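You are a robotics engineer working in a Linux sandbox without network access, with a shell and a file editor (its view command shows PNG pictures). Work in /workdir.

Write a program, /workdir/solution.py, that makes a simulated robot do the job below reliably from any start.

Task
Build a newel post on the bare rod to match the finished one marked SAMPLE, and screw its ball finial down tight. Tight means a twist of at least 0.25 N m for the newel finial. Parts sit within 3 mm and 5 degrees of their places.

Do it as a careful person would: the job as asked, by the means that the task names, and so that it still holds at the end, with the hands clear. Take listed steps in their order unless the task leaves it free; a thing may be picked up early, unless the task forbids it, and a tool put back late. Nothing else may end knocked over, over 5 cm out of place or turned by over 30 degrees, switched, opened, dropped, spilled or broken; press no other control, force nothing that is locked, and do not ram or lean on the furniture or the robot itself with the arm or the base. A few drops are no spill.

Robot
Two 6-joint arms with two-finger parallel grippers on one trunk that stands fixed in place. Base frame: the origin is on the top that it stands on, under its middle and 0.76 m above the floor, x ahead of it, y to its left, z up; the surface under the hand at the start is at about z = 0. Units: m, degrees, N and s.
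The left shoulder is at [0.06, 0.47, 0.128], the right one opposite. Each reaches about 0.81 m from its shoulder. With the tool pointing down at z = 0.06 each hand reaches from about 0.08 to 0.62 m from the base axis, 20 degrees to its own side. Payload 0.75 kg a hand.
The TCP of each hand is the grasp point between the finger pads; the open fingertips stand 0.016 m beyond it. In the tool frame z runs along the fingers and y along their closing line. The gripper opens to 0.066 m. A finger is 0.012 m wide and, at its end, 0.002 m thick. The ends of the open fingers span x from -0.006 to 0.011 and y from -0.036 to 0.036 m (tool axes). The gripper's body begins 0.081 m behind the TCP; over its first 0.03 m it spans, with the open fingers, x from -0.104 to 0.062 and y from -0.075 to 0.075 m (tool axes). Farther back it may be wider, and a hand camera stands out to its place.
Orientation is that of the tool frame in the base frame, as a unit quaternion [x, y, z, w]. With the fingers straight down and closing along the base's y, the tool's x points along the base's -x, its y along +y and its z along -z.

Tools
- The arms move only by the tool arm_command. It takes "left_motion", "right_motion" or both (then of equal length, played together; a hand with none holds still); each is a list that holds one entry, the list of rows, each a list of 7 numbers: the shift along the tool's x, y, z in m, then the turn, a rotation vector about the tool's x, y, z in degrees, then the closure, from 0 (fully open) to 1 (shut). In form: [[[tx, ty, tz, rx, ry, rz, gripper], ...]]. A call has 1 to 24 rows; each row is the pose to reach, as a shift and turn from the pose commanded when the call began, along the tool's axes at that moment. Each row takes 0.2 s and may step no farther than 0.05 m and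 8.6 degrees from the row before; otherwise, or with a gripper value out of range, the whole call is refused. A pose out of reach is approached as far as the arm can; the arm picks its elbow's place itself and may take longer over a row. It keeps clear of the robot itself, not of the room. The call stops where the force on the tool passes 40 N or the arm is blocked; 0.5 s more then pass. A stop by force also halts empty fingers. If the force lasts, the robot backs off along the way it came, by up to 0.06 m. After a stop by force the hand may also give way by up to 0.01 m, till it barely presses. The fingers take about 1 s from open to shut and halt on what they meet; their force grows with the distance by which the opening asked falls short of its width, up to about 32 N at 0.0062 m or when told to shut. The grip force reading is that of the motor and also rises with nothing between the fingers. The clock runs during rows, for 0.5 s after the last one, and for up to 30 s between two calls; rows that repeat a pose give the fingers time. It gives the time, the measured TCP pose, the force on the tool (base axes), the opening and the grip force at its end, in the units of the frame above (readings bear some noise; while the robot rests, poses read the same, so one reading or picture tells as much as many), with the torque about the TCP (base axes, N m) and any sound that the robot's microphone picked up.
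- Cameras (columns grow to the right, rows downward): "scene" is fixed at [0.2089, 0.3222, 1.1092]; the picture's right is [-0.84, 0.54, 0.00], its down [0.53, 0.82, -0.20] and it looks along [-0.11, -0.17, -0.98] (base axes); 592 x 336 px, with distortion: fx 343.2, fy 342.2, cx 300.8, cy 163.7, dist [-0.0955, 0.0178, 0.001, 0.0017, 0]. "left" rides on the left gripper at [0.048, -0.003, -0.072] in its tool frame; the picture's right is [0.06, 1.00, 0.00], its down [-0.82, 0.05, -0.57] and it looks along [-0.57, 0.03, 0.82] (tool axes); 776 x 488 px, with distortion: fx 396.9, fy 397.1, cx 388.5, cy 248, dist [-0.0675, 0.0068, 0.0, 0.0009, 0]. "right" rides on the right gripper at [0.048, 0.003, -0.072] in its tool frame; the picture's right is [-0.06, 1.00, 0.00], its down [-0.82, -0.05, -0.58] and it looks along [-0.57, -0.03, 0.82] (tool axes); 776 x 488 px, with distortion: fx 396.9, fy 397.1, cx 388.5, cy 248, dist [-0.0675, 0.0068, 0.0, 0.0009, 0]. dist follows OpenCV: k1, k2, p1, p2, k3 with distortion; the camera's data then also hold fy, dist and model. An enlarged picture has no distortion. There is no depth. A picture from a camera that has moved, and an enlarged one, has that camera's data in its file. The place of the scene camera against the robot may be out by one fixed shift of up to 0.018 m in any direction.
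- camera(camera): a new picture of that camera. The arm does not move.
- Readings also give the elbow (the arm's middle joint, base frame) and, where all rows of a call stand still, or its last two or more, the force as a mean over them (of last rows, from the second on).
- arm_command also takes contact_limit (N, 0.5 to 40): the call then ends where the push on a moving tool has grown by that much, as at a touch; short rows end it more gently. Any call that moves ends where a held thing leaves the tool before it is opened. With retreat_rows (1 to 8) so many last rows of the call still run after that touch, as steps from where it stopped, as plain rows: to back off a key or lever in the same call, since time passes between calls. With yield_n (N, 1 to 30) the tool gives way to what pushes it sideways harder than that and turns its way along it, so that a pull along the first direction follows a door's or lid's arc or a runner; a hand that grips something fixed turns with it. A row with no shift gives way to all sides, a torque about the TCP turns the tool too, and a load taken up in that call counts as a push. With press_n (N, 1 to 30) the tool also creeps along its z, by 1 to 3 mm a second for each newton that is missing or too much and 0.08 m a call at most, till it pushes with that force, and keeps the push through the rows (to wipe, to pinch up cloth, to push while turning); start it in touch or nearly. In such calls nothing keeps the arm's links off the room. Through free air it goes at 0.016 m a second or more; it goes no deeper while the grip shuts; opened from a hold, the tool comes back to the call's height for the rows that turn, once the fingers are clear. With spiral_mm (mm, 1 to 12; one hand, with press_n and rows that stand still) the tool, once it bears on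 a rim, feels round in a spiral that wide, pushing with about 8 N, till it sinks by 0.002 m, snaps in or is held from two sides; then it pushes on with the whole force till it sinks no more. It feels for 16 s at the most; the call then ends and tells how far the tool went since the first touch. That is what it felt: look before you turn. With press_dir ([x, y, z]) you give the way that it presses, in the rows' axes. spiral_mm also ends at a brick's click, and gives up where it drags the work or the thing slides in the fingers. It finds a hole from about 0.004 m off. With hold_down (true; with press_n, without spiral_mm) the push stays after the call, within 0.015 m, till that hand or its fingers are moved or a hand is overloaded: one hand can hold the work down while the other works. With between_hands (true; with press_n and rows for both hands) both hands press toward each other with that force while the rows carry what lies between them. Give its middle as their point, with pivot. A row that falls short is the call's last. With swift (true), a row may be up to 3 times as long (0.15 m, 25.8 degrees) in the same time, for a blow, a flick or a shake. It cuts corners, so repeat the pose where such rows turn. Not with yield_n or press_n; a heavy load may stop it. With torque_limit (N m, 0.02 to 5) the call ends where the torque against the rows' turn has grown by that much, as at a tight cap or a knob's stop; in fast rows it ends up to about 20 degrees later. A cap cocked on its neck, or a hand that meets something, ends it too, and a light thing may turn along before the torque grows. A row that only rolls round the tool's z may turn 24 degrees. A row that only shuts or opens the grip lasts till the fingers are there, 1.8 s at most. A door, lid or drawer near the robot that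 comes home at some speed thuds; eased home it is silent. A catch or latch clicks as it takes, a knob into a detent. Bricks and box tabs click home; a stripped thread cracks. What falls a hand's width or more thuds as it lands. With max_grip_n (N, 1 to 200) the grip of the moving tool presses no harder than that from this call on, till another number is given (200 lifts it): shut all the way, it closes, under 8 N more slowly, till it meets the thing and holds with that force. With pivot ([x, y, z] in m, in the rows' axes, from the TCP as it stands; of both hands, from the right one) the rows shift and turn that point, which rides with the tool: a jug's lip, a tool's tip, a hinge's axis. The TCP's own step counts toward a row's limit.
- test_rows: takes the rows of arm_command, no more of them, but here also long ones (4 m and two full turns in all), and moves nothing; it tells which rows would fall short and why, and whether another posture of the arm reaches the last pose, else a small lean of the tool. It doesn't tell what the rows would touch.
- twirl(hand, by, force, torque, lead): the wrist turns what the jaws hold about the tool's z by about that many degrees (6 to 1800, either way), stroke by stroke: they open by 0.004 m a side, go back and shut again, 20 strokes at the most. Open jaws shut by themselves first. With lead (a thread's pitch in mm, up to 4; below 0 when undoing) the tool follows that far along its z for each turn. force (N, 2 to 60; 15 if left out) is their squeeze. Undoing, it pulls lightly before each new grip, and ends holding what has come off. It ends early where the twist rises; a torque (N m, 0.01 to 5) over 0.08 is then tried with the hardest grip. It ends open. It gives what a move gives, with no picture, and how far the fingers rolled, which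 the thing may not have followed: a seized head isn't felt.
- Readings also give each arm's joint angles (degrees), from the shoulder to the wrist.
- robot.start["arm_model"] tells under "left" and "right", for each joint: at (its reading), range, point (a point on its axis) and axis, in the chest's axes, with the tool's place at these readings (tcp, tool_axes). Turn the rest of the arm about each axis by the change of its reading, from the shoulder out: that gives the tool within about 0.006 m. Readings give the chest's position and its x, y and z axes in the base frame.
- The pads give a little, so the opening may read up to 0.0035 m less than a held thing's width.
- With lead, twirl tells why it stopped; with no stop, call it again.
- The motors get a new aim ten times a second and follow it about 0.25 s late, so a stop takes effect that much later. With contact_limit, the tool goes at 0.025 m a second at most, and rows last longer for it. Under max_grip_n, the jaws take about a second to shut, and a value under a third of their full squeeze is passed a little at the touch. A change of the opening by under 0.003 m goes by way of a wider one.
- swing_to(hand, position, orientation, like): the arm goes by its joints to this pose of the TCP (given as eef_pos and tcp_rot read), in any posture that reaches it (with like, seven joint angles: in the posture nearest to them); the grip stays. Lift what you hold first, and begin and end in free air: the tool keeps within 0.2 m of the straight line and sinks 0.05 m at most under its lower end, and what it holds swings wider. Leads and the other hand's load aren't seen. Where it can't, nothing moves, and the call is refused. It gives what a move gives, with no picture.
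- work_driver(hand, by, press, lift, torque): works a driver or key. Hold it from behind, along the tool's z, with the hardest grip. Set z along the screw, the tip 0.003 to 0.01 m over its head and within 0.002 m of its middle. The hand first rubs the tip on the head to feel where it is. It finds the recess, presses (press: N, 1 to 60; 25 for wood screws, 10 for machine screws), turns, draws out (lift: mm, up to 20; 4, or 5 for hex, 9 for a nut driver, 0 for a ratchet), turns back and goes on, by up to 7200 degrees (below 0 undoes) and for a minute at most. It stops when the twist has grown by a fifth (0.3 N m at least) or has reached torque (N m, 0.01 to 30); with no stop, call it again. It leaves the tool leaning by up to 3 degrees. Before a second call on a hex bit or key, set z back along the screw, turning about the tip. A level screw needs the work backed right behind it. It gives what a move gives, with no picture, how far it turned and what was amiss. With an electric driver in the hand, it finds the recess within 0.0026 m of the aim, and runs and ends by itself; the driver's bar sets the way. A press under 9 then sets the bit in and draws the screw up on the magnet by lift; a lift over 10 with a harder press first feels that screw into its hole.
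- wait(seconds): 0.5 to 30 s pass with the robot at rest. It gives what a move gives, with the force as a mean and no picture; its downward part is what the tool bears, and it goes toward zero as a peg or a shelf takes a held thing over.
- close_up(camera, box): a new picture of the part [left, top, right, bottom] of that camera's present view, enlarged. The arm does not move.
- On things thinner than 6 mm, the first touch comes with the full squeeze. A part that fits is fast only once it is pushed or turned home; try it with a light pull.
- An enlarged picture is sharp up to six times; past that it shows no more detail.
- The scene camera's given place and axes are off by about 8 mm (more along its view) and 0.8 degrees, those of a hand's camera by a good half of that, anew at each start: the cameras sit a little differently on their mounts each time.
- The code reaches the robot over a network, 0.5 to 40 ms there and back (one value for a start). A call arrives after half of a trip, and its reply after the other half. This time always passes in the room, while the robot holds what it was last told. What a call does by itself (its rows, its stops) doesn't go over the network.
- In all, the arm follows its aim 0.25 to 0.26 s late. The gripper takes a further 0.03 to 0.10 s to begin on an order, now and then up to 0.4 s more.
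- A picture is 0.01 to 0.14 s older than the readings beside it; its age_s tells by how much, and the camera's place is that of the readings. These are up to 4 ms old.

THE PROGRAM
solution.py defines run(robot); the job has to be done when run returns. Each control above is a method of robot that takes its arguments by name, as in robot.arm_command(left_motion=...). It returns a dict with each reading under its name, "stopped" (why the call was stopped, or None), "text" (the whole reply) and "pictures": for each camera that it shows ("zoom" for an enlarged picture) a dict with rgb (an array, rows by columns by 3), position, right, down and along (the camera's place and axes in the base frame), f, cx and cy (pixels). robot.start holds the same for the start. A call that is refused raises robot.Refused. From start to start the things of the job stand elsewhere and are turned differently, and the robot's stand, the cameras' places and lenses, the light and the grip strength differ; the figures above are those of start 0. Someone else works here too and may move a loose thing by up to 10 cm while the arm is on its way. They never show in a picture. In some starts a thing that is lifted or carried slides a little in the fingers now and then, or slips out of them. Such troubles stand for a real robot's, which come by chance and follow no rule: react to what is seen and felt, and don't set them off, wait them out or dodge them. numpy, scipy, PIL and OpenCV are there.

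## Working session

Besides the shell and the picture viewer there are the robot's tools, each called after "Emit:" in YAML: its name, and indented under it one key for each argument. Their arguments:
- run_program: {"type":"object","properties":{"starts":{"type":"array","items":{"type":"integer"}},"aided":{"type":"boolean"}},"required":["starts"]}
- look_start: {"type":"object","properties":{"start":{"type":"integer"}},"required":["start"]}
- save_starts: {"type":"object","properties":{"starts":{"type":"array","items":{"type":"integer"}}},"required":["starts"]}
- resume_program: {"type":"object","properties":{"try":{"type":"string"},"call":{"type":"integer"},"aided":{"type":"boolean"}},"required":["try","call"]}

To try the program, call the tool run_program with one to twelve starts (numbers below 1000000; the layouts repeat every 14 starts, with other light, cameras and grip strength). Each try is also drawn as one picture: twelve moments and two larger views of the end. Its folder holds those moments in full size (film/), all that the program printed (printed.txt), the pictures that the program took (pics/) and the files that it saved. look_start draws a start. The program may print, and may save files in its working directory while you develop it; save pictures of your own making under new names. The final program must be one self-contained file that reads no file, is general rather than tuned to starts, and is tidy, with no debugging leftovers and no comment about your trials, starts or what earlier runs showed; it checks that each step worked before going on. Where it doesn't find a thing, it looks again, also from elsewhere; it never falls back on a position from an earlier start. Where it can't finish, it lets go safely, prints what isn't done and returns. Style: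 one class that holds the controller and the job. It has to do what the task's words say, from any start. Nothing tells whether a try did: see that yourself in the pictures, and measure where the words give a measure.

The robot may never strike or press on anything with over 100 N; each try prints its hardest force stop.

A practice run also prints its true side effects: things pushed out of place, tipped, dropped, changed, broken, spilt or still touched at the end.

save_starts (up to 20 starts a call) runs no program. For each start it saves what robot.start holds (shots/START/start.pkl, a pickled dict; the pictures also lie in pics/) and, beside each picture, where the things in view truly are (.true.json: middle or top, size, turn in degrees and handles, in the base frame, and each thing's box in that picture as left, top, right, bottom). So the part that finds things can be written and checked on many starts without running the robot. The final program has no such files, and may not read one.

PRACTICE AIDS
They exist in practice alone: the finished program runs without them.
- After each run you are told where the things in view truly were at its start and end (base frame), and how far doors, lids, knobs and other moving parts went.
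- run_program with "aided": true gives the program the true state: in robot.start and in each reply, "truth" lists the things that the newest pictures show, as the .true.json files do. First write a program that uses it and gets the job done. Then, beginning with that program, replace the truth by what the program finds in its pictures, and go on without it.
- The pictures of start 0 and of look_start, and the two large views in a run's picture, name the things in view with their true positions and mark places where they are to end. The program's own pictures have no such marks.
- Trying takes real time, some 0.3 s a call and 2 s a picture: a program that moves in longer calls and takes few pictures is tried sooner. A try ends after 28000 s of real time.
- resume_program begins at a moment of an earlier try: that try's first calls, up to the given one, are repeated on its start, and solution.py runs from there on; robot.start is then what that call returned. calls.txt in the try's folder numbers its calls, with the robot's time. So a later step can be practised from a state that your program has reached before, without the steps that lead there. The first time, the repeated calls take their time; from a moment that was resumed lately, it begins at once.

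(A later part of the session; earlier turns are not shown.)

```bash
cd /workdir && ls -la . src dev && wc -l src/* && cat mk.sh
```

```text
.:
total 9568
drwxr-xr-x  9 agent agent    4096 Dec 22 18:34 .
drwxr-xr-x 22 root  root     4096 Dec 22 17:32 ..
drwxr-xr-x  2 agent agent    4096 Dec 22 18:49 __pycache__
drwxr-xr-x  2 agent agent    4096 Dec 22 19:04 dev
-rw-r--r--  1 agent agent 4731630 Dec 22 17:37 m_scene.png
-rwxr-xr-x  1 agent agent     166 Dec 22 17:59 mk.sh
drwxr-xr-x  2 agent agent    4096 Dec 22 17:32 pics
drwxr-xr-x 29 agent agent    4096 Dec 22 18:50 runs
drwxr-xr-x 16 agent agent    4096 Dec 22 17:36 shots
-rw-r--r--  1 agent agent   46938 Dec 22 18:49 solution.py
drwxr-xr-x  2 agent agent    4096 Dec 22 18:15 src
drwxr-xr-x  3 agent agent    4096 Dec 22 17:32 start0
-rw-r--r--  1 agent agent 4423699 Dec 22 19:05 v.png
-rw-r--r--  1 agent agent  539599 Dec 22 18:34 v1.png

dev:
total 164
drwxr-xr-x 2 agent agent 4096 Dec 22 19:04 .
drwxr-xr-x 9 agent agent 4096 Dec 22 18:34 ..
-rw-r--r-- 1 agent agent 2410 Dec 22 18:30 devbase.py
-rw-r--r-- 1 agent agent  802 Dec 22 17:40 e1.py
-rw-r--r-- 1 agent agent 1454 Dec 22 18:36 e10.py
-rw-r--r-- 1 agent agent 2172 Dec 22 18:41 e11.py
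-rw-r--r-- 1 agent agent  720 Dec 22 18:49 e12.py
-rw-r--r-- 1 agent agent 1013 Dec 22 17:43 e2.py
-rw-r--r-- 1 agent agent 1211 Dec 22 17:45 e3.py
-rw-r--r-- 1 agent agent 1011 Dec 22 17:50 e4.py
-rw-r--r-- 1 agent agent 1271 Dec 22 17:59 e5.py
-rw-r--r-- 1 agent agent 4165 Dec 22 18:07 e6.py
-rw-r--r-- 1 agent agent  606 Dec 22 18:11 e7.py
-rw-r--r-- 1 agent agent 1759 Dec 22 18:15 e8.py
-rw-r--r-- 1 agent agent 3155 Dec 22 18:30 e9.py
-rw-r--r-- 1 agent agent 1474 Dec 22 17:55 errm.py
-rw-r--r-- 1 agent agent 2064 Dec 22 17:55 fing.py
-rw-r--r-- 1 agent agent 2423 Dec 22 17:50 geo.py
-rw-r--r-- 1 agent agent 4242 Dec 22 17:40 kin.py
-rw-r--r-- 1 agent agent 1507 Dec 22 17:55 lag.py
-rw-r--r-- 1 agent agent  418 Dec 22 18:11 lag2.py
-rw-r--r-- 1 agent agent  969 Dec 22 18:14 lag3.py
-rw-r--r-- 1 agent agent 1149 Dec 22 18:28 ld.py
-rw-r--r-- 1 agent agent  627 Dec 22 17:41 mont.py
-rw-r--r-- 1 agent agent  961 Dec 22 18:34 t_fing.py
-rw-r--r-- 1 agent agent  881 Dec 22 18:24 t_hand.py
-rw-r--r-- 1 agent agent 1066 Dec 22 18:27 t_loc.py
-rw-r--r-- 1 agent agent  676 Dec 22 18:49 t_ov.py
-rw-r--r-- 1 agent agent 1298 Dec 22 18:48 t_pick.py
-rw-r--r-- 1 agent agent  779 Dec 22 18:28 t_post.py
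-rw-r--r-- 1 agent agent 1291 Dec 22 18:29 t_post2.py
-rw-r--r-- 1 agent agent  886 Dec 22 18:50 t_prof.py
-rw-r--r-- 1 agent agent 1638 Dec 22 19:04 t_samp.py
-rw-r--r-- 1 agent agent 1042 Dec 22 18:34 t_side.py
-rw-r--r-- 1 agent agent  962 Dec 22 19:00 t_surv.py
-rw-r--r-- 1 agent agent 1055 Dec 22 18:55 t_surv2.py
-rw-r--r-- 1 agent agent 1504 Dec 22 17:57 t_vis.py
-rw-r--r-- 1 agent agent 5238 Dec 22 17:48 vis0.py

src:
total 72
drwxr-xr-x 2 agent agent  4096 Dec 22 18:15 .
drwxr-xr-x 9 agent agent  4096 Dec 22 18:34 ..
-rw-r--r-- 1 agent agent  9514 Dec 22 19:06 a_head.py
-rw-r--r-- 1 agent agent 20742 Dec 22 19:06 b_vision.py
-rw-r--r-- 1 agent agent 12803 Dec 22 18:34 c_ctrl.py
-rw-r--r-- 1 agent agent  6363 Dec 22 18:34 d_job.py
-rw-r--r-- 1 agent agent    47 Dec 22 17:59 z_tail.py
  215 src/a_head.py
  391 src/b_vision.py
  242 src/c_ctrl.py
  117 src/d_job.py
    3 src/z_tail.py
  968 total
#!/bin/bash
cd /workdir
if [ -n "$1" ]; then cat src/[a-y]*.py dev/devbase.py $1 > solution.py; else cat src/*.py > solution.py; fi
python3 -m py_compile solution.py
```

```bash
cd /workdir && cat src/a_head.py
```

```text
"""Build a newel post on the bare rod to match the sample, and screw its finial tight.

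One hand carries the parts with its fingers leaning, so that its camera looks straight down
and the rod passes the gripper while a part is lowered to its seat. The hand that reaches
over the rod upright then turns the finial down. Lengths are in metres, angles in degrees.
"""
import functools
import itertools
from types import SimpleNamespace

import cv2
import numpy as np
from scipy.optimize import least_squares, linear_sum_assignment
from scipy.spatial.transform import Rotation

UP = np.array([0.0, 0.0, 1.0])

# The arm: link lengths, joint ranges, and how far a joint rests from its command.
ELBOW_OFFSET, UPPER_ARM, FOREARM, WRIST_TO_TCP, LINK_RADIUS = 0.06, 0.30, 0.30, 0.20, 0.033
JOINT_LOW = np.array([-175.0, -104.0, 2.0, -175.0, -105.0, -175.0])
JOINT_HIGH = np.array([175.0, 70.0, 178.0, 175.0, 126.0, 175.0])
JOINT_PLAY = np.array([0.13, 0.92, 0.50, 0.13, 0.20, 0.18])
JOINT_SAG = np.array([0.0, -1.13, -0.45, 0.0, 0.0, 0.0])
JOINT_SCATTER = np.array([0.09, 0.14, 0.21, 0.16, 0.18, 0.14])
SAG_PER_METRE = np.array([0.2, 3.0, 2.0, 1.0, 1.0, 1.0])
FULL_OPENING = 0.066
PAD_X = 0.0025
PINCH = np.array([PAD_X, 0.0, 0.009])

# The robot's own mast and arm bases, as upright cylinders (x, y, radius, top).
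ROBOT_POSTS = [(0.0, 0.0, 0.05, 0.04), (0.0, 0.0, 0.035, 0.09), (0.0, 0.0, 0.022, 1.0),
               (0.06, 0.47, 0.105, 0.025), (0.06, 0.47, 0.075, 0.16),
               (0.06, -0.47, 0.105, 0.025), (0.06, -0.47, 0.075, 0.16)]

# Outline of a fingertip in tool axes (y from the inner face), as the hand camera sees it.
FINGER_OUTLINE = np.array([[0.0147, 0.0050, -0.010], [0.0077, 0.0002, 0.016],
                           [-0.0027, 0.0002, 0.016], [-0.0096, 0.0019, -0.006]])

# The foot plate with its rod, and the board that the parts wait on.
PLATE_HALF, PLATE_TOP, BOLT_OFFSET, BOLT_RADIUS = 0.07, 0.008, 0.0542, 0.0054
ROD_RADIUS, ROD_TIP_RADIUS, ROD_TOP, TIP_POINTS = 0.005, 0.004, 0.237, 24
BOARD_TOP = 0.015
BORE_RIM = 0.0075
THREAD_PITCH, TIGHT_TORQUE = 0.0015, 0.25

# The lean of the fingers that lets the rod pass the gripper, and a height that clears both posts.
THREADING_LEAN, CLEAR_HEIGHT = 44, 0.36

# Where a hand looks for things on its own side of the bench, the nearest place first.
SEARCH_SPOTS = [(0.12, 0.17), (0.14, 0.28), (0.2, 0.05), (0.26, 0.22), (0.06, 0.14), (0.3, 0.0)]


def turned_part(outline, circles, grip, brass=False):
    """A part of revolution: outline and crisp circles as (radius, height), and where to hold it."""
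    outline = np.array(outline, float)
    return SimpleNamespace(outline=outline, circles=circles, grip=grip, brass=brass,
                           radius=outline[:, 0].max(), height=outline[-1, 1])


def arc(radius, half_height, middle, low, high):
    """Outline of a rounded body between two heights."""
    z = np.linspace(low, high, 17)
    return list(zip(radius * np.sqrt(np.maximum(1 - ((z - middle) / half_height) ** 2, 0)), z))


FINIAL = "finial"
PARTS = {
    "foot cover": turned_part(
        [(0.030, 0.0005), (0.030, 0.0115), (0.0262, 0.013), (0.0262, 0.0165), (0.0225, 0.018),
         (0.0225, 0.022)], [(BORE_RIM, 0.022), (0.0222, 0.022), (0.026, 0.017)], 0.009),
    "tube": turned_part(
        [(0.019, 0.0), (0.019, 0.055)], [(BORE_RIM, 0.055), (0.019, 0.055)], 0.035),
    "collar": turned_part(
        [(0.0255, 0.0005), (0.0255, 0.0115), (0.022, 0.013), (0.022, 0.016)],
        [(BORE_RIM, 0.016), (0.0215, 0.016)], 0.009, brass=True),
    "urn": turned_part(
        [(0.017, 0.0), (0.017, 0.005), (0.014, 0.011), (0.027, 0.028), (0.0286, 0.034),
         (0.0286, 0.039), (0.0255, 0.046), (0.018, 0.052), (0.018, 0.060)],
        [(BORE_RIM, 0.060), (0.018, 0.060)], 0.037),
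    "bead": turned_part(
        arc(0.0266, 0.0266, 0.023, 0.0, 0.046), [(BORE_RIM, 0.046)], 0.023, brass=True),
    "neck ring": turned_part(
        [(0.022, 0.0005), (0.022, 0.0115), (0.0185, 0.013), (0.0185, 0.016)],
        [(BORE_RIM, 0.016), (0.018, 0.016)], 0.009),
    FINIAL: turned_part(
        [(0.015, 0.0), (0.015, 0.007), (0.0122, 0.008)] + arc(0.0235, 0.0235, 0.0355, 0.015, 0.059),
        [], 0.0355),
}


def top_of(stack):
    """The height that these parts come to on the plate."""
    return PLATE_TOP + sum(PARTS[name].height for name in stack)


def stacked(stack):
    """The rod with these parts on it, from the plate up, as one part."""
    outlines = [PARTS[name].outline * [1, 0.9999] + [0, top_of(stack[:i])] for i, name in enumerate(stack)]
    if FINIAL not in stack:
        outlines.append([(ROD_RADIUS, top_of(stack)), (ROD_RADIUS, ROD_TOP)])
    return turned_part(np.vstack(outlines), [], 0.0)


# ---------------------------------------------------------------- geometry

def turn(axis, degrees):
    """The rotation matrix about the x, y or z axis."""
    i, j = {"x": (1, 2), "y": (2, 0), "z": (0, 1)}[axis]
    matrix = np.eye(3)
    matrix[i, i] = matrix[j, j] = np.cos(np.radians(degrees))
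    matrix[j, i] = np.sin(np.radians(degrees))
    matrix[i, j] = -matrix[j, i]
    return matrix


def from_rotvec(degrees):
    return Rotation.from_rotvec(degrees, degrees=True).as_matrix()


def to_rotvec(matrix):
    return Rotation.from_matrix(matrix).as_rotvec(degrees=True)


def unit(vector):
    return vector / (np.linalg.norm(vector, axis=-1, keepdims=True) + 1e-12)


def heading(azimuth):
    return np.array([np.cos(np.radians(azimuth)), np.sin(np.radians(azimuth)), 0.0])


def bearing(vector):
    return np.degrees(np.arctan2(vector[1], vector[0]))


def leaning_tool(azimuth, lean):
    """Tool axes with level jaws, the fingers leaning toward the azimuth and the camera on top."""
    return turn("z", azimuth) @ turn("y", 180 - lean) @ turn("z", 180)


def tool_angles(tool):
    """The azimuth and the lean of a tool with level jaws."""
    azimuth = bearing(np.cross(UP, tool[:, 1]))
    return azimuth, np.degrees(np.arctan2(tool[:, 2] @ heading(azimuth), -tool[2, 2]))


def forward_kinematics(arm, q):
    axes = turn("z", arm.sense * q[0]) @ turn("y", q[1])
    point = arm.shoulder + axes @ [ELBOW_OFFSET, 0, UPPER_ARM]
    axes = axes @ turn("y", q[2])
    point = point + FOREARM * axes[:, 2]
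    axes = axes @ turn("z", arm.sense * q[3]) @ turn("y", q[4]) @ turn("z", arm.sense * q[5])
    return point + WRIST_TO_TCP * axes[:, 2], axes


def inverse_kinematics(arm, point, axes, margin=0.0):
    """Joint angles with the wrist bent forward, or None where the pose is out of reach."""
    wrist = point - WRIST_TO_TCP * axes[:, 2] - arm.shoulder
    reach, upper = np.linalg.norm(wrist), np.hypot(ELBOW_OFFSET, UPPER_ARM)
    if reach > upper + FOREARM - 0.001 - 0.002 * margin:
        return None
    crook = np.degrees(np.arctan2(ELBOW_OFFSET, UPPER_ARM))
    at_shoulder = np.degrees(np.arccos((upper**2 + reach**2 - FOREARM**2) / (2 * upper * reach)))
    at_elbow = np.degrees(np.arccos((upper**2 + FOREARM**2 - reach**2) / (2 * upper * FOREARM)))
    waist = bearing(wrist)
    shoulder = np.degrees(np.arctan2(np.hypot(*wrist[:2]), wrist[2])) - at_shoulder - crook
    elbow = 180 - at_elbow + crook
    rest = (turn("z", waist) @ turn("y", shoulder + elbow)).T @ axes
    q = np.array([arm.sense * waist, shoulder, elbow, arm.sense * bearing(rest[:, 2]),
                  np.degrees(np.arccos(np.clip(rest[2, 2], -1, 1))),
                  arm.sense * bearing([-rest[2, 0], rest[2, 1]])])
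    return q if np.all(q > JOINT_LOW + margin) and np.all(q < JOINT_HIGH - margin) else None


def box_points(x, y, z, counts):
    grids = [np.linspace(*span, count) for span, count in zip((x, y, z), counts)]
    return np.stack(np.meshgrid(*grids), -1).reshape(-1, 3)


def finger_points(opening):
    """Points over both fingers, in tool axes."""
    points = [(x, side * (opening / 2 + y), 0.016 - 0.068 * t)
              for t in np.linspace(0, 1, 9) for side in (-1, 1)
              for x in (-0.003 - 0.023 * t, PAD_X, 0.008 + 0.020 * t)
              for y in (0.004 * t, 0.003 + 0.010 * t + 0.014 * t * t)]
    roots = [box_points((-0.022, 0.022), (side * opening / 2, side * (opening / 2 + 0.028)),
                        (-0.081, -0.05), (3, 3, 3)) for side in (-1, 1)]
    return np.vstack([points] + roots)


HAND_BODY = np.vstack([
    box_points((-0.032, 0.024), (-0.075, 0.075), (-0.111, -0.081), (4, 11, 2)),
    box_points((-0.035, 0.024), (-0.035, 0.035), (-0.23, -0.11), (3, 4, 7)),
    box_points((0.044, 0.062), (-0.012, 0.012), (-0.090, -0.070), (2, 3, 2)),
    [(x, y, z) for y in (-0.023, 0.0, 0.023)
     for x, z in ((-0.103, -0.094), (-0.113, -0.116), (-0.084, -0.103), (-0.064, -0.112))]])


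def link_points(arm, q):
    """Points along the middle of the upper arm and the forearm."""
    upper = turn("z", arm.sense * q[0]) @ turn("y", q[1])
    elbow = arm.shoulder + upper @ [ELBOW_OFFSET, 0, UPPER_ARM]
    return np.vstack([arm.shoulder + np.outer(np.linspace(0.15, UPPER_ARM, 6), upper[:, 2]),
                      elbow + np.outer(np.linspace(0, FOREARM, 11), (upper @ turn("y", q[2]))[:, 2])])


def gap_to_posts(points, posts):
    """Least distance from the points to upright cylinders given as (x, y, radius, top)."""
    posts = np.asarray(posts, float)
    sideways = np.linalg.norm(points[:, None, :2] - posts[:, :2], axis=2) - posts[:, 2]
    above = points[:, 2:] - posts[:, 3]
    outside = np.hypot(np.maximum(sideways, 0), np.maximum(above, 0))
    return (outside + np.minimum(np.maximum(sideways, above), 0)).min()
```

```bash
cd /workdir && cat src/b_vision.py
```

```text
# ---------------------------------------------------------------- vision

def make_view(picture, position=None, axes=None, rgb=None):
    """A picture with its lens and the camera's pose; `blind` marks what the robot itself hides."""
    if axes is None:
        position = np.array(picture["position"], float)
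        axes = np.stack([picture["right"], picture["down"], picture["along"]], 1)
        axes = Rotation.from_matrix(axes).as_matrix()
    if rgb is None:
        rgb = np.asarray(picture["rgb"], np.float32)
        rgb = rgb * np.float32(140 / max(np.percentile(rgb, 70), 20))
    smooth = cv2.GaussianBlur(rgb, (0, 0), 0.9)
    return SimpleNamespace(
        rgb=rgb, position=position, axes=axes, blind=np.zeros(rgb.shape[:2], np.uint8), fields={},
        focal=np.array([picture["f"], picture.get("fy", picture["f"])]),
        centre=np.array([picture["cx"], picture["cy"]]),
        dist=np.array(picture.get("dist", np.zeros(5)), float),
        gradient=[cv2.Sobel(smooth, -1, *order, ksize=3) / 8 for order in ((1, 0), (0, 1))])


def project(view, points):
    local = (points - view.position) @ view.axes
    flat = np.clip(local[..., :2] / np.maximum(local[..., 2:], 1e-4), -1.6, 1.6)
    x, y = flat[..., 0], flat[..., 1]
    k1, k2, p1, p2 = view.dist[:4]
    r2 = x * x + y * y
    scale = 1 + k1 * r2 + k2 * r2 * r2
    bent = np.stack([x * scale + 2 * p1 * x * y + p2 * (r2 + 2 * x * x),
                     y * scale + p1 * (r2 + 2 * y * y) + 2 * p2 * x * y], -1)
    return bent * view.focal + view.centre


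def sample(image, pixels, outside=0):
    """The image's values at an array of pixel positions."""
    flat = pixels.reshape(-1, 2).astype(np.float32)
    padded = np.vstack([flat, np.zeros((-len(flat) % 1024, 2), np.float32)]).reshape(-1, 1024, 2)
    values = cv2.remap(image, padded, None, cv2.INTER_LINEAR, borderValue=[outside] * 4)
    return values.reshape(-1, *image.shape[2:])[:len(flat)].reshape(*pixels.shape[:-1], *image.shape[2:])


def is_visible(view, pixels):
    return sample(view.blind, pixels, outside=1) == 0


def brassiness(rgb):
    """1 for the deep yellow of brass, 0 for steel and wood."""
    red, green, blue = np.moveaxis(rgb, -1, 0)
    return np.clip(((np.minimum(red, 1.3 * green) - blue) / (red + green + blue + 30) - 0.21) / 0.06, 0, 1)


def edge_field(rgb, blur):
    """The picture's edges as vectors of length up to 1, whatever their contrast.

    A vector points at twice the angle of the edge's normal, so that it doesn't matter which
    side of the edge is the brighter.
    """
    def doubled_slope(width):
        smooth = cv2.GaussianBlur(rgb, (0, 0), width)
        slope = (cv2.Sobel(smooth, -1, 1, 0, ksize=3) + 1j * cv2.Sobel(smooth, -1, 0, 1, ksize=3)) / 8
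        return (slope * slope).sum(2)

    sharp, soft = doubled_slope(blur), doubled_slope(3 * blur)
    nearby = cv2.dilate(np.abs(sharp), np.ones((2 * int(blur + 0.8) + 1,) * 2))
    field = sharp / (0.8 * nearby + 2 * np.abs(soft) + 20 / blur**2)
    return np.dstack([field.real, field.imag]).astype(np.float32)


def level_grid(centre, half, step, height):
    ticks = np.arange(-half, half + step / 2, step)
    x, y = np.meshgrid(centre[0] + ticks, centre[1] + ticks)
    return np.dstack([x, y, np.full_like(x, height)])


def circle_edges(centre, radius, count):
    """Points and tangents of a level circle."""
    angle = (np.arange(count) + 0.5) * 2 * np.pi / count
    out = np.stack([np.cos(angle), np.sin(angle), 0 * angle], 1)
    return np.hstack([np.asarray(centre) + radius * out, np.cross(UP, out)])


def line_edges(start, end, count):
    start, end = np.asarray(start, float), np.asarray(end, float)
    points = start + (np.arange(count)[:, None] + 0.5) / count * (end - start)
    return np.hstack([points, np.tile(unit(end - start), (count, 1))])


def plate_edges():
    corners = np.array([[1, 1], [-1, 1], [-1, -1], [1, -1], [1, 1]])
    sides = [line_edges([*a, PLATE_TOP], [*b, PLATE_TOP], 20)
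             for a, b in zip(PLATE_HALF * corners, PLATE_HALF * corners[1:])]
    bolts = [circle_edges([*c, PLATE_TOP], BOLT_RADIUS, 16) for c in BOLT_OFFSET * corners[:4]]
    return np.vstack(sides + bolts)


def rod_edges(camera, bare_from):
    """The flanks and the tip of the rod, as seen from a camera placed in the plate's axes."""
    distance = np.hypot(*camera[:2])
    spread = np.degrees(np.arccos(min(ROD_RADIUS / distance, 1)))
    feet = [ROD_RADIUS * heading(bearing(camera) + side * spread) for side in (-1, 1)]
    count = int(6 + 120 * (ROD_TOP - bare_from))
    flanks = [line_edges(foot + (bare_from + 0.003) * UP, foot + (ROD_TOP - 0.001) * UP, count)
              for foot in feet]
    return np.vstack(flanks + [circle_edges(ROD_TOP * UP, ROD_TIP_RADIUS, TIP_POINTS)])


def part_edges(part, camera, spacing=0.003):
    """The silhouette and the crisp circles that a camera sees of a part, all in the part's axes."""
    outline = np.vstack([[0, part.outline[0, 1]], part.outline, [0, part.height]])
    runs = np.diff(outline, axis=0)
    normals = unit(runs[:, ::-1] * [1, -1])
    distance, toward = np.hypot(*camera[:2]), bearing(camera)
    least = 0.013 / np.linalg.norm(camera - part.height * UP)
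    edges = [circle_edges(height * UP, radius, int(max(6.3 * radius, least) / spacing)) for radius, height in part.circles]
    for (radius, height), run, (out, up), before, ahead in zip(outline[1:], runs[1:], normals[1:], normals, runs):
        if (ahead[0] * run[1] - ahead[1] * run[0] > 0
                and all(np.hypot(radius - r, height - z) > 0.001 for r, z in part.circles)):
            corner = circle_edges(height * UP, radius, int(6.3 * radius / spacing))
            sight = np.stack([corner[:, :2] @ camera[:2] / radius - radius, 0 * corner[:, 0] + camera[2] - height], 1)
            edges.append(corner[(sight @ before) * (sight @ [out, up]) < 0])
        grazing = (radius * out - (camera[2] - height) * up) / (distance * out + 1e-9)
        if abs(grazing) < 1:
            for side in (-1, 1):
                flank = heading(toward + side * np.degrees(np.arccos(grazing)))
                edges.append(line_edges(radius * flank + height * UP, (radius + run[0]) * flank + (height + run[1]) * UP,
                                        round(np.hypot(*run) / spacing)))
    return unhidden(np.vstack(edges), part, camera)


def unhidden(edges, part, camera):
    """The edges that the part doesn't hide from the camera."""
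    rays = edges[:, None, :3] + np.geomspace(0.001, 0.25, 24)[:, None] * unit(camera - edges[:, None, :3])
    solid = np.interp(rays[..., 2], part.outline[:, 1], part.outline[:, 0], left=0, right=0) - 0.0003
    return edges[np.all(np.linalg.norm(rays[..., :2], axis=2) > solid, axis=1)]


def finger_edges(opening):
    outlines = [FINGER_OUTLINE * [1, side, 1] + [0, side * opening / 2, 0] for side in (-1, 1)]
    return np.vstack([line_edges(a, b, 14) for outline in outlines for a, b in zip(outline, outline[1:])])


def placed(edges, position, axes):
    return np.hstack([edges[:, :3] @ axes.T + position, edges[:, 3:] @ axes.T])


def edge_pixels(view, edges):
    """Where the edges lie in the picture, and their normals there."""
    pixels = project(view, edges[:, :3])
    along = unit(project(view, edges[:, :3] + 1e-4 * edges[:, 3:]) - pixels)
    return pixels, along[:, ::-1] * [1, -1]


def match_edges(view, pixels, normals, reach):
    """The offset along each normal to the best edge within reach, and whether there is one."""
    offsets = np.arange(-reach - 3, reach + 3.01, 0.25)
    probes = pixels[:, None] + offsets[:, None] * normals[:, None]
    probes = probes + np.multiply.outer([-1.3, 0, 1.3], normals[:, None, ::-1] * [1, -1])
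    dx, dy = (sample(gradient, probes).mean(0) for gradient in view.gradient)
    nx, ny = normals[:, None, :1], normals[:, None, 1:]
    across = np.linalg.norm(dx * nx + dy * ny, axis=2)
    aligned = across > 1.5 * np.linalg.norm(dy * nx - dx * ny, axis=2)
    centre = across[:, 12:-12]
    peak = (centre >= across[:, 11:-13]) & (centre > across[:, 13:-11]) & aligned[:, 12:-12]
    crispness = centre - (across[:, :-24] + across[:, 24:]) / 3
    offsets = offsets[12:-12]
    worth = peak * np.sqrt(np.clip(crispness - 1, 0, 20)) * np.exp(-(offsets / reach) ** 2)
    return offsets[worth.argmax(1)], worth.max(1) > 0


def fit_pose(view, model, position, axes, position_doubt, angle_doubt, reaches=(6, 4, 3, 2, 2), pivot=None):
    """Move a model until its edges lie on the picture's. The doubts say how far it may go.

    The model is a function of the camera's place in the model's axes. The result's `support`
    is the share of the visible edges that the picture confirms.
    """
    pivot = np.zeros(3) if pivot is None else pivot
    doubt = np.r_[np.broadcast_to(position_doubt, 3), np.broadcast_to(angle_doubt, 3)]

    def pose(x):
        moved = from_rotvec(x[3:] * doubt[3:]) @ axes
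        return position + x[:3] * doubt[:3] + (axes - moved) @ pivot, moved

    def misfit(x):
        origin, moved = pose(x)
        error = ((project(view, points @ moved.T + origin) - targets) * normals).sum(1)
        soft = np.sign(error) * np.sqrt(np.log1p((error / scale) ** 2)) * scale
        return np.r_[soft / 1.2, x]

    x = np.zeros(6)
    for reach in reaches:
        origin, moved = pose(x)
        edges = model((view.position - origin) @ moved)
        pixels, normals = edge_pixels(view, placed(edges, origin, moved))
        visible = is_visible(view, pixels)
        offsets, found = match_edges(view, pixels, normals, reach)
        found &= visible
        points, normals, scale = edges[found, :3], normals[found], reach / 3
        targets = pixels[found] + offsets[found, None] * normals
        x = least_squares(misfit, x, diff_step=None, max_nfev=12).x
    origin, moved = pose(x)
    confirmed = found & (np.abs(offsets) < 1.3)
    return SimpleNamespace(position=origin, axes=moved, confirmed=confirmed, visible=visible,
                           support=confirmed.sum() / max(visible.sum(), 0.4 * len(visible)))


def edge_agreement(view, edges, points, blur=1.5):
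    """How well the picture bears out each edge, from -1 to 1, if it is moved to these points."""
    if blur not in view.fields:
        view.fields[blur] = edge_field(view.rgb, blur) * (view.blind == 0)[..., None]
    _, normals = edge_pixels(view, edges)
    wanted = (normals[:, 0] + 1j * normals[:, 1]) ** 2
    found = sample(view.fields[blur], project(view, points))
    return found[..., 0] * wanted.real + found[..., 1] * wanted.imag


def best_shift(view, edges, shifts, blur=1.5):
    """Of these shifts of the edges, the one that suits the picture best, with its score."""
    scores = edge_agreement(view, edges, edges[:, :3] + shifts[:, None], blur).mean(1)
    return shifts[scores.argmax()], scores.max()


def fit_part(view, part, position, search, depth):
    """Fit a standing part to a view, within `search` sideways and `depth` up or down."""
    def shifted(start, half, step, blur):
        count = 2 * int(half / step) + 1
        edges = placed(part_edges(part, view.position - start, 0.004), start, np.eye(3))
        shift, score = best_shift(view, edges, box_points((-half, half), (-half, half), (0, 0), (count, count, 1)), blur)
        return score, start + shift

    sight = position + part.grip * UP - view.position
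    pixel = np.linalg.norm(sight) / view.focal[0]
    if search > 20 * pixel:
        position = shifted(position, search, 3 * pixel, 3.0)[1]
    rises = np.linspace(-depth, depth, 2 * int(np.ceil(depth * part.radius / np.linalg.norm(sight) / pixel / 2)) + 1)
    guesses = [shifted(position + rise * sight / sight[2], min(search, 20 * pixel), 1.5 * pixel, 1.5) for rise in rises]
    fits = [fit_pose(view, lambda camera: part_edges(part, camera), start, np.eye(3), (0.003, 0.003, 0.002), (0.3, 0.3, 0.01), (3, 2, 2))
            for _, start in sorted(guesses, key=lambda guess: -guess[0])[:3]]
    return max(fits, key=lambda fit: fit.support)


def fit_post(view, position, axes, stack, doubt):
    """Fit the plate and its rod to a view, tilting them by about `doubt` degrees at the most.

    The result's `tip` is the top of the rod, and `rod_support` how well the picture shows it.
    """
    def plate(camera):
        return unhidden(plate_edges(), stacked(stack), camera)

    def rod(camera):
        return rod_edges(camera, top_of(stack))

    fit = fit_pose(view, plate, position, axes, (0.03, 0.03, 0.007 * doubt), (doubt, doubt, 4), (8, 6, 4, 3))
    edges = rod((view.position - fit.position) @ fit.axes)
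    flanks = len(edges) - TIP_POINTS
    beyond = [line_edges(flank[:3] * [1, 1, 0] + (ROD_TOP + 0.005) * UP, flank[:3] * [1, 1, 0] + (ROD_TOP + 0.02) * UP, 5)
              for flank in edges[[0, flanks - 1]]]
    weights = np.r_[np.full(flanks, 1 / max(flanks, 30)), np.full(TIP_POINTS, 1 / TIP_POINTS), np.full(10, -0.04)]
    edges = np.vstack([edges, *beyond])
    half = min(0.008 * doubt, 0.016)
    shifts = box_points((-half, half), (-half, half), (0, 0), (2 * int(half / 0.0005) + 1,) * 2 + (1,))
    standing = placed(edges, fit.position, fit.axes)
    points = standing[:, :3] + shifts[:, None] * edges[:, 2:3] / ROD_TOP
    shift = shifts[(edge_agreement(view, standing, points) @ weights).argmax()]
    axes = from_rotvec(np.degrees(np.cross(UP, shift) / ROD_TOP)) @ fit.axes
    fit = fit_pose(view, lambda camera: np.vstack([plate(camera), rod(camera)]), fit.position, axes,
                   (0.01, 0.01, 0.007 * doubt), (doubt / 2, doubt / 2, 2), (4, 3, 2, 2))
    fit.rod_support = fit.confirmed[-TIP_POINTS - flanks:] @ weights[:-10] / weights[:-10].sum()
    fit.tip = fit.position + ROD_TOP * fit.axes[:, 2]
    return fit


def peaks(scores, count, spacing):
    """The indices of the highest places of a map, at least `spacing` cells apart."""
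    tops = scores >= cv2.dilate(scores, np.ones((2 * spacing + 1,) * 2))
    return sorted(zip(*np.nonzero(tops)), key=lambda cell: -scores[cell])[:count]


def search_plates(view, centre, half):
    """The two most plate-like places within `half` of the centre, as (position, yaw)."""
    step, size = 0.002, 56
    grid = level_grid(centre, half + size * step, step, PLATE_TOP)
    pixels = project(view, grid)
    seen = cv2.erode(is_visible(view, pixels).astype(np.uint8), np.ones((5, 5)))
    field = edge_field(sample(view.rgb, pixels), 1.2) * seen[..., None]
    poses, maps = list(itertools.product(range(0, 90, 3), (0.96, 1.0, 1.04))), []
    for yaw, scale in poses:
        edges = placed(plate_edges(), np.zeros(3), turn("z", yaw))
        cells = np.round(edges[:, :2] * scale / step).astype(int) + size
        wanted = -(edges[:, 3] + 1j * edges[:, 4]) ** 2
        template = np.zeros((2 * size + 1, 2 * size + 1, 2), np.float32)
        np.add.at(template, (cells[:, 1], cells[:, 0]), np.stack([wanted.real, wanted.imag], 1))
        maps.append(cv2.matchTemplate(field, template, cv2.TM_CCORR))
    best = np.argmax(maps, axis=0)
    return [(grid[row + size, column + size] * [1, 1, 0], poses[best[row, column]][0])
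            for row, column in peaks(np.max(maps, axis=0), 2, 30)]


def find_post(view, centre, half, stack, doubt):
    """The fit of the plate whose rod carries just this stack, or None if the view doesn't show it."""
    for position, yaw in search_plates(view, centre, half):
        fit = fit_post(view, position, turn("z", yaw), stack, doubt)
        if fit.support > 0.6 and fit.rod_support > 0.55:
            return fit
    return None


def find_plates(view, centre, half):
    """The fits of the plates near the centre, whatever stands on them."""
    fits = [fit_pose(view, lambda camera: plate_edges(), position, turn("z", yaw), 0.02, 1, (8, 6, 4, 3))
            for position, yaw in search_plates(view, centre, half)]
    return [fit for fit in fits if fit.support > 0.6]


def find_label(view, centre, half):
    """The middle of the sample's red label, if it lies within `half` of the centre."""
    step = 0.002
    grid = level_grid(centre, half, step, PLATE_TOP)
    red, green, blue = np.moveaxis(sample(view.rgb, project(view, grid)), -1, 0)
    mask = ((red > 2.2 * np.maximum(green, blue)) & (red > 70)).astype(np.uint8)
    count, labels = cv2.connectedComponents(cv2.morphologyEx(mask, cv2.MORPH_CLOSE, np.ones((7, 7))))
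    blobs = [grid[labels == label] for label in range(1, count)]
    blobs = [blob for blob in blobs if 0.0004 < len(blob) * step**2 < 0.0025]
    return max(blobs, key=len).mean(0) * [1, 1, 0] if blobs else None


def evidence_for(view, part, position):
    """The length of the part's edges that the view bears out, less what it belies; nothing for a wrong colour."""
    spacing = 0.002
    edges = placed(part_edges(part, view.position - position, spacing), position, np.eye(3))
    edges = edges[is_visible(view, project(view, edges[:, :3]))]
    return colour_match(view, part, position) * spacing * (edge_agreement(view, edges, edges[:, :3], 1.0) - 0.2).sum()


def colour_match(view, part, position):
    """From 1 where the part's body shows the colour of its metal to 0 where it shows the other's."""
    sight = unit(view.position - position)
    across = unit(np.cross(sight, heading(30)))
    ring = circle_edges(np.zeros(3), part.radius, 40)[:, :2] @ [across, np.cross(sight, across)]
    points = position + part.grip * UP + np.multiply.outer([0.6, 0.75, 0.9], ring)
    brass = brassiness(sample(view.rgb, project(view, points))).mean(1).max()
    return np.clip(brass / 0.4 if part.brass else (0.6 - brass) / 0.3, 0, 1)


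def find_parts(view, names, centre, half, taken):
    """Where the named parts stand within `half` of the centre, apart from the places taken."""
    grid = level_grid(centre, half, 0.002, BOARD_TOP)
    spots, claims = list(taken), {}
    for name in names:
        part = PARTS[name]
        rings = np.vstack([circle_edges(height * UP, radius, 20)
                           for radius, height in part.circles[:2] + [(part.radius, part.grip)]])
        scores = edge_agreement(view, placed(rings, centre, np.eye(3)), grid[:, :, None] + rings[:, :3]).mean(2)
        for cell in peaks(scores.astype(np.float32), 10, 12):
            guess = grid[cell]
            spot = next((i for i, other in enumerate(spots) if np.linalg.norm((guess - other)[:2]) < 0.03), len(spots))
            spots[spot:] = spots[spot:] or [guess]
            claims[name, spot] = max(claims.get((name, spot), (0, None)), locate_part(view, part, guess), key=lambda claim: claim[0])
    table = np.array([[claims.get((name, spot), [0])[0] for spot in range(len(taken), len(spots))] for name in names])
    find_parts.claims = [(e, n, p) for (n, s), (e, p) in claims.items() if p is not None]
    return {names[row]: claims[names[row], len(taken) + column][1]
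            for row, column in zip(*linear_sum_assignment(table, maximize=True)) if table[row, column] > 0.015}


def locate_part(view, part, guess):
    """The evidence for a part near the guess, on the board or on the bench, and its place."""
    sight = guess + part.height * UP - view.position
    places = [guess + (floor - guess[2]) * sight / sight[2] for floor in (BOARD_TOP, 0.0)]
    shifts = box_points((-0.004, 0.004), (-0.004, 0.004), (0, 0), (17, 17, 1))
    places = [place + best_shift(view, placed(part_edges(part, view.position - place), place, np.eye(3)), shifts, 1.0)[0] for place in places]
    return max(((evidence_for(view, part, place), place) for place in places), key=lambda claim: claim[0])


def read_order(view, foot, axes):
    """The order of the parts on a finished post, by the outline and the colour at every height."""
    names = [name for name in PARTS if name != FINIAL]
    camera = (view.position - foot) @ axes

    @functools.cache
    def merit(name, below):
        part, height = PARTS[name], top_of(below) * UP
        edges = part_edges(turned_part(part.outline, [], 0.0), camera - height, 0.001)
        across = np.abs(edges[:, :3] @ unit(np.cross(UP, camera))) > 0.9 * np.hypot(*edges[:, :2].T)
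        flanks = placed(edges[across], foot + axes @ height, axes)
        agreement = edge_agreement(view, flanks, flanks[:, :3]).mean()
        front = box_points((0, 0), (-0.008, 0.008), (0.003, part.height - 0.003), (1, 5, 9)) + height
        front = (front + [0.8 * part.radius, 0, 0]) @ (axes @ turn("z", bearing(camera))).T + foot
        brass = brassiness(sample(view.rgb, project(view, front))).mean()
        return part.height * (agreement + 0.5 * (brass if part.brass else -brass))

    best = max(itertools.permutations(names),
               key=lambda order: sum(merit(name, frozenset(order[:i])) for i, name in enumerate(order)))
    return [*best, FINIAL]
```

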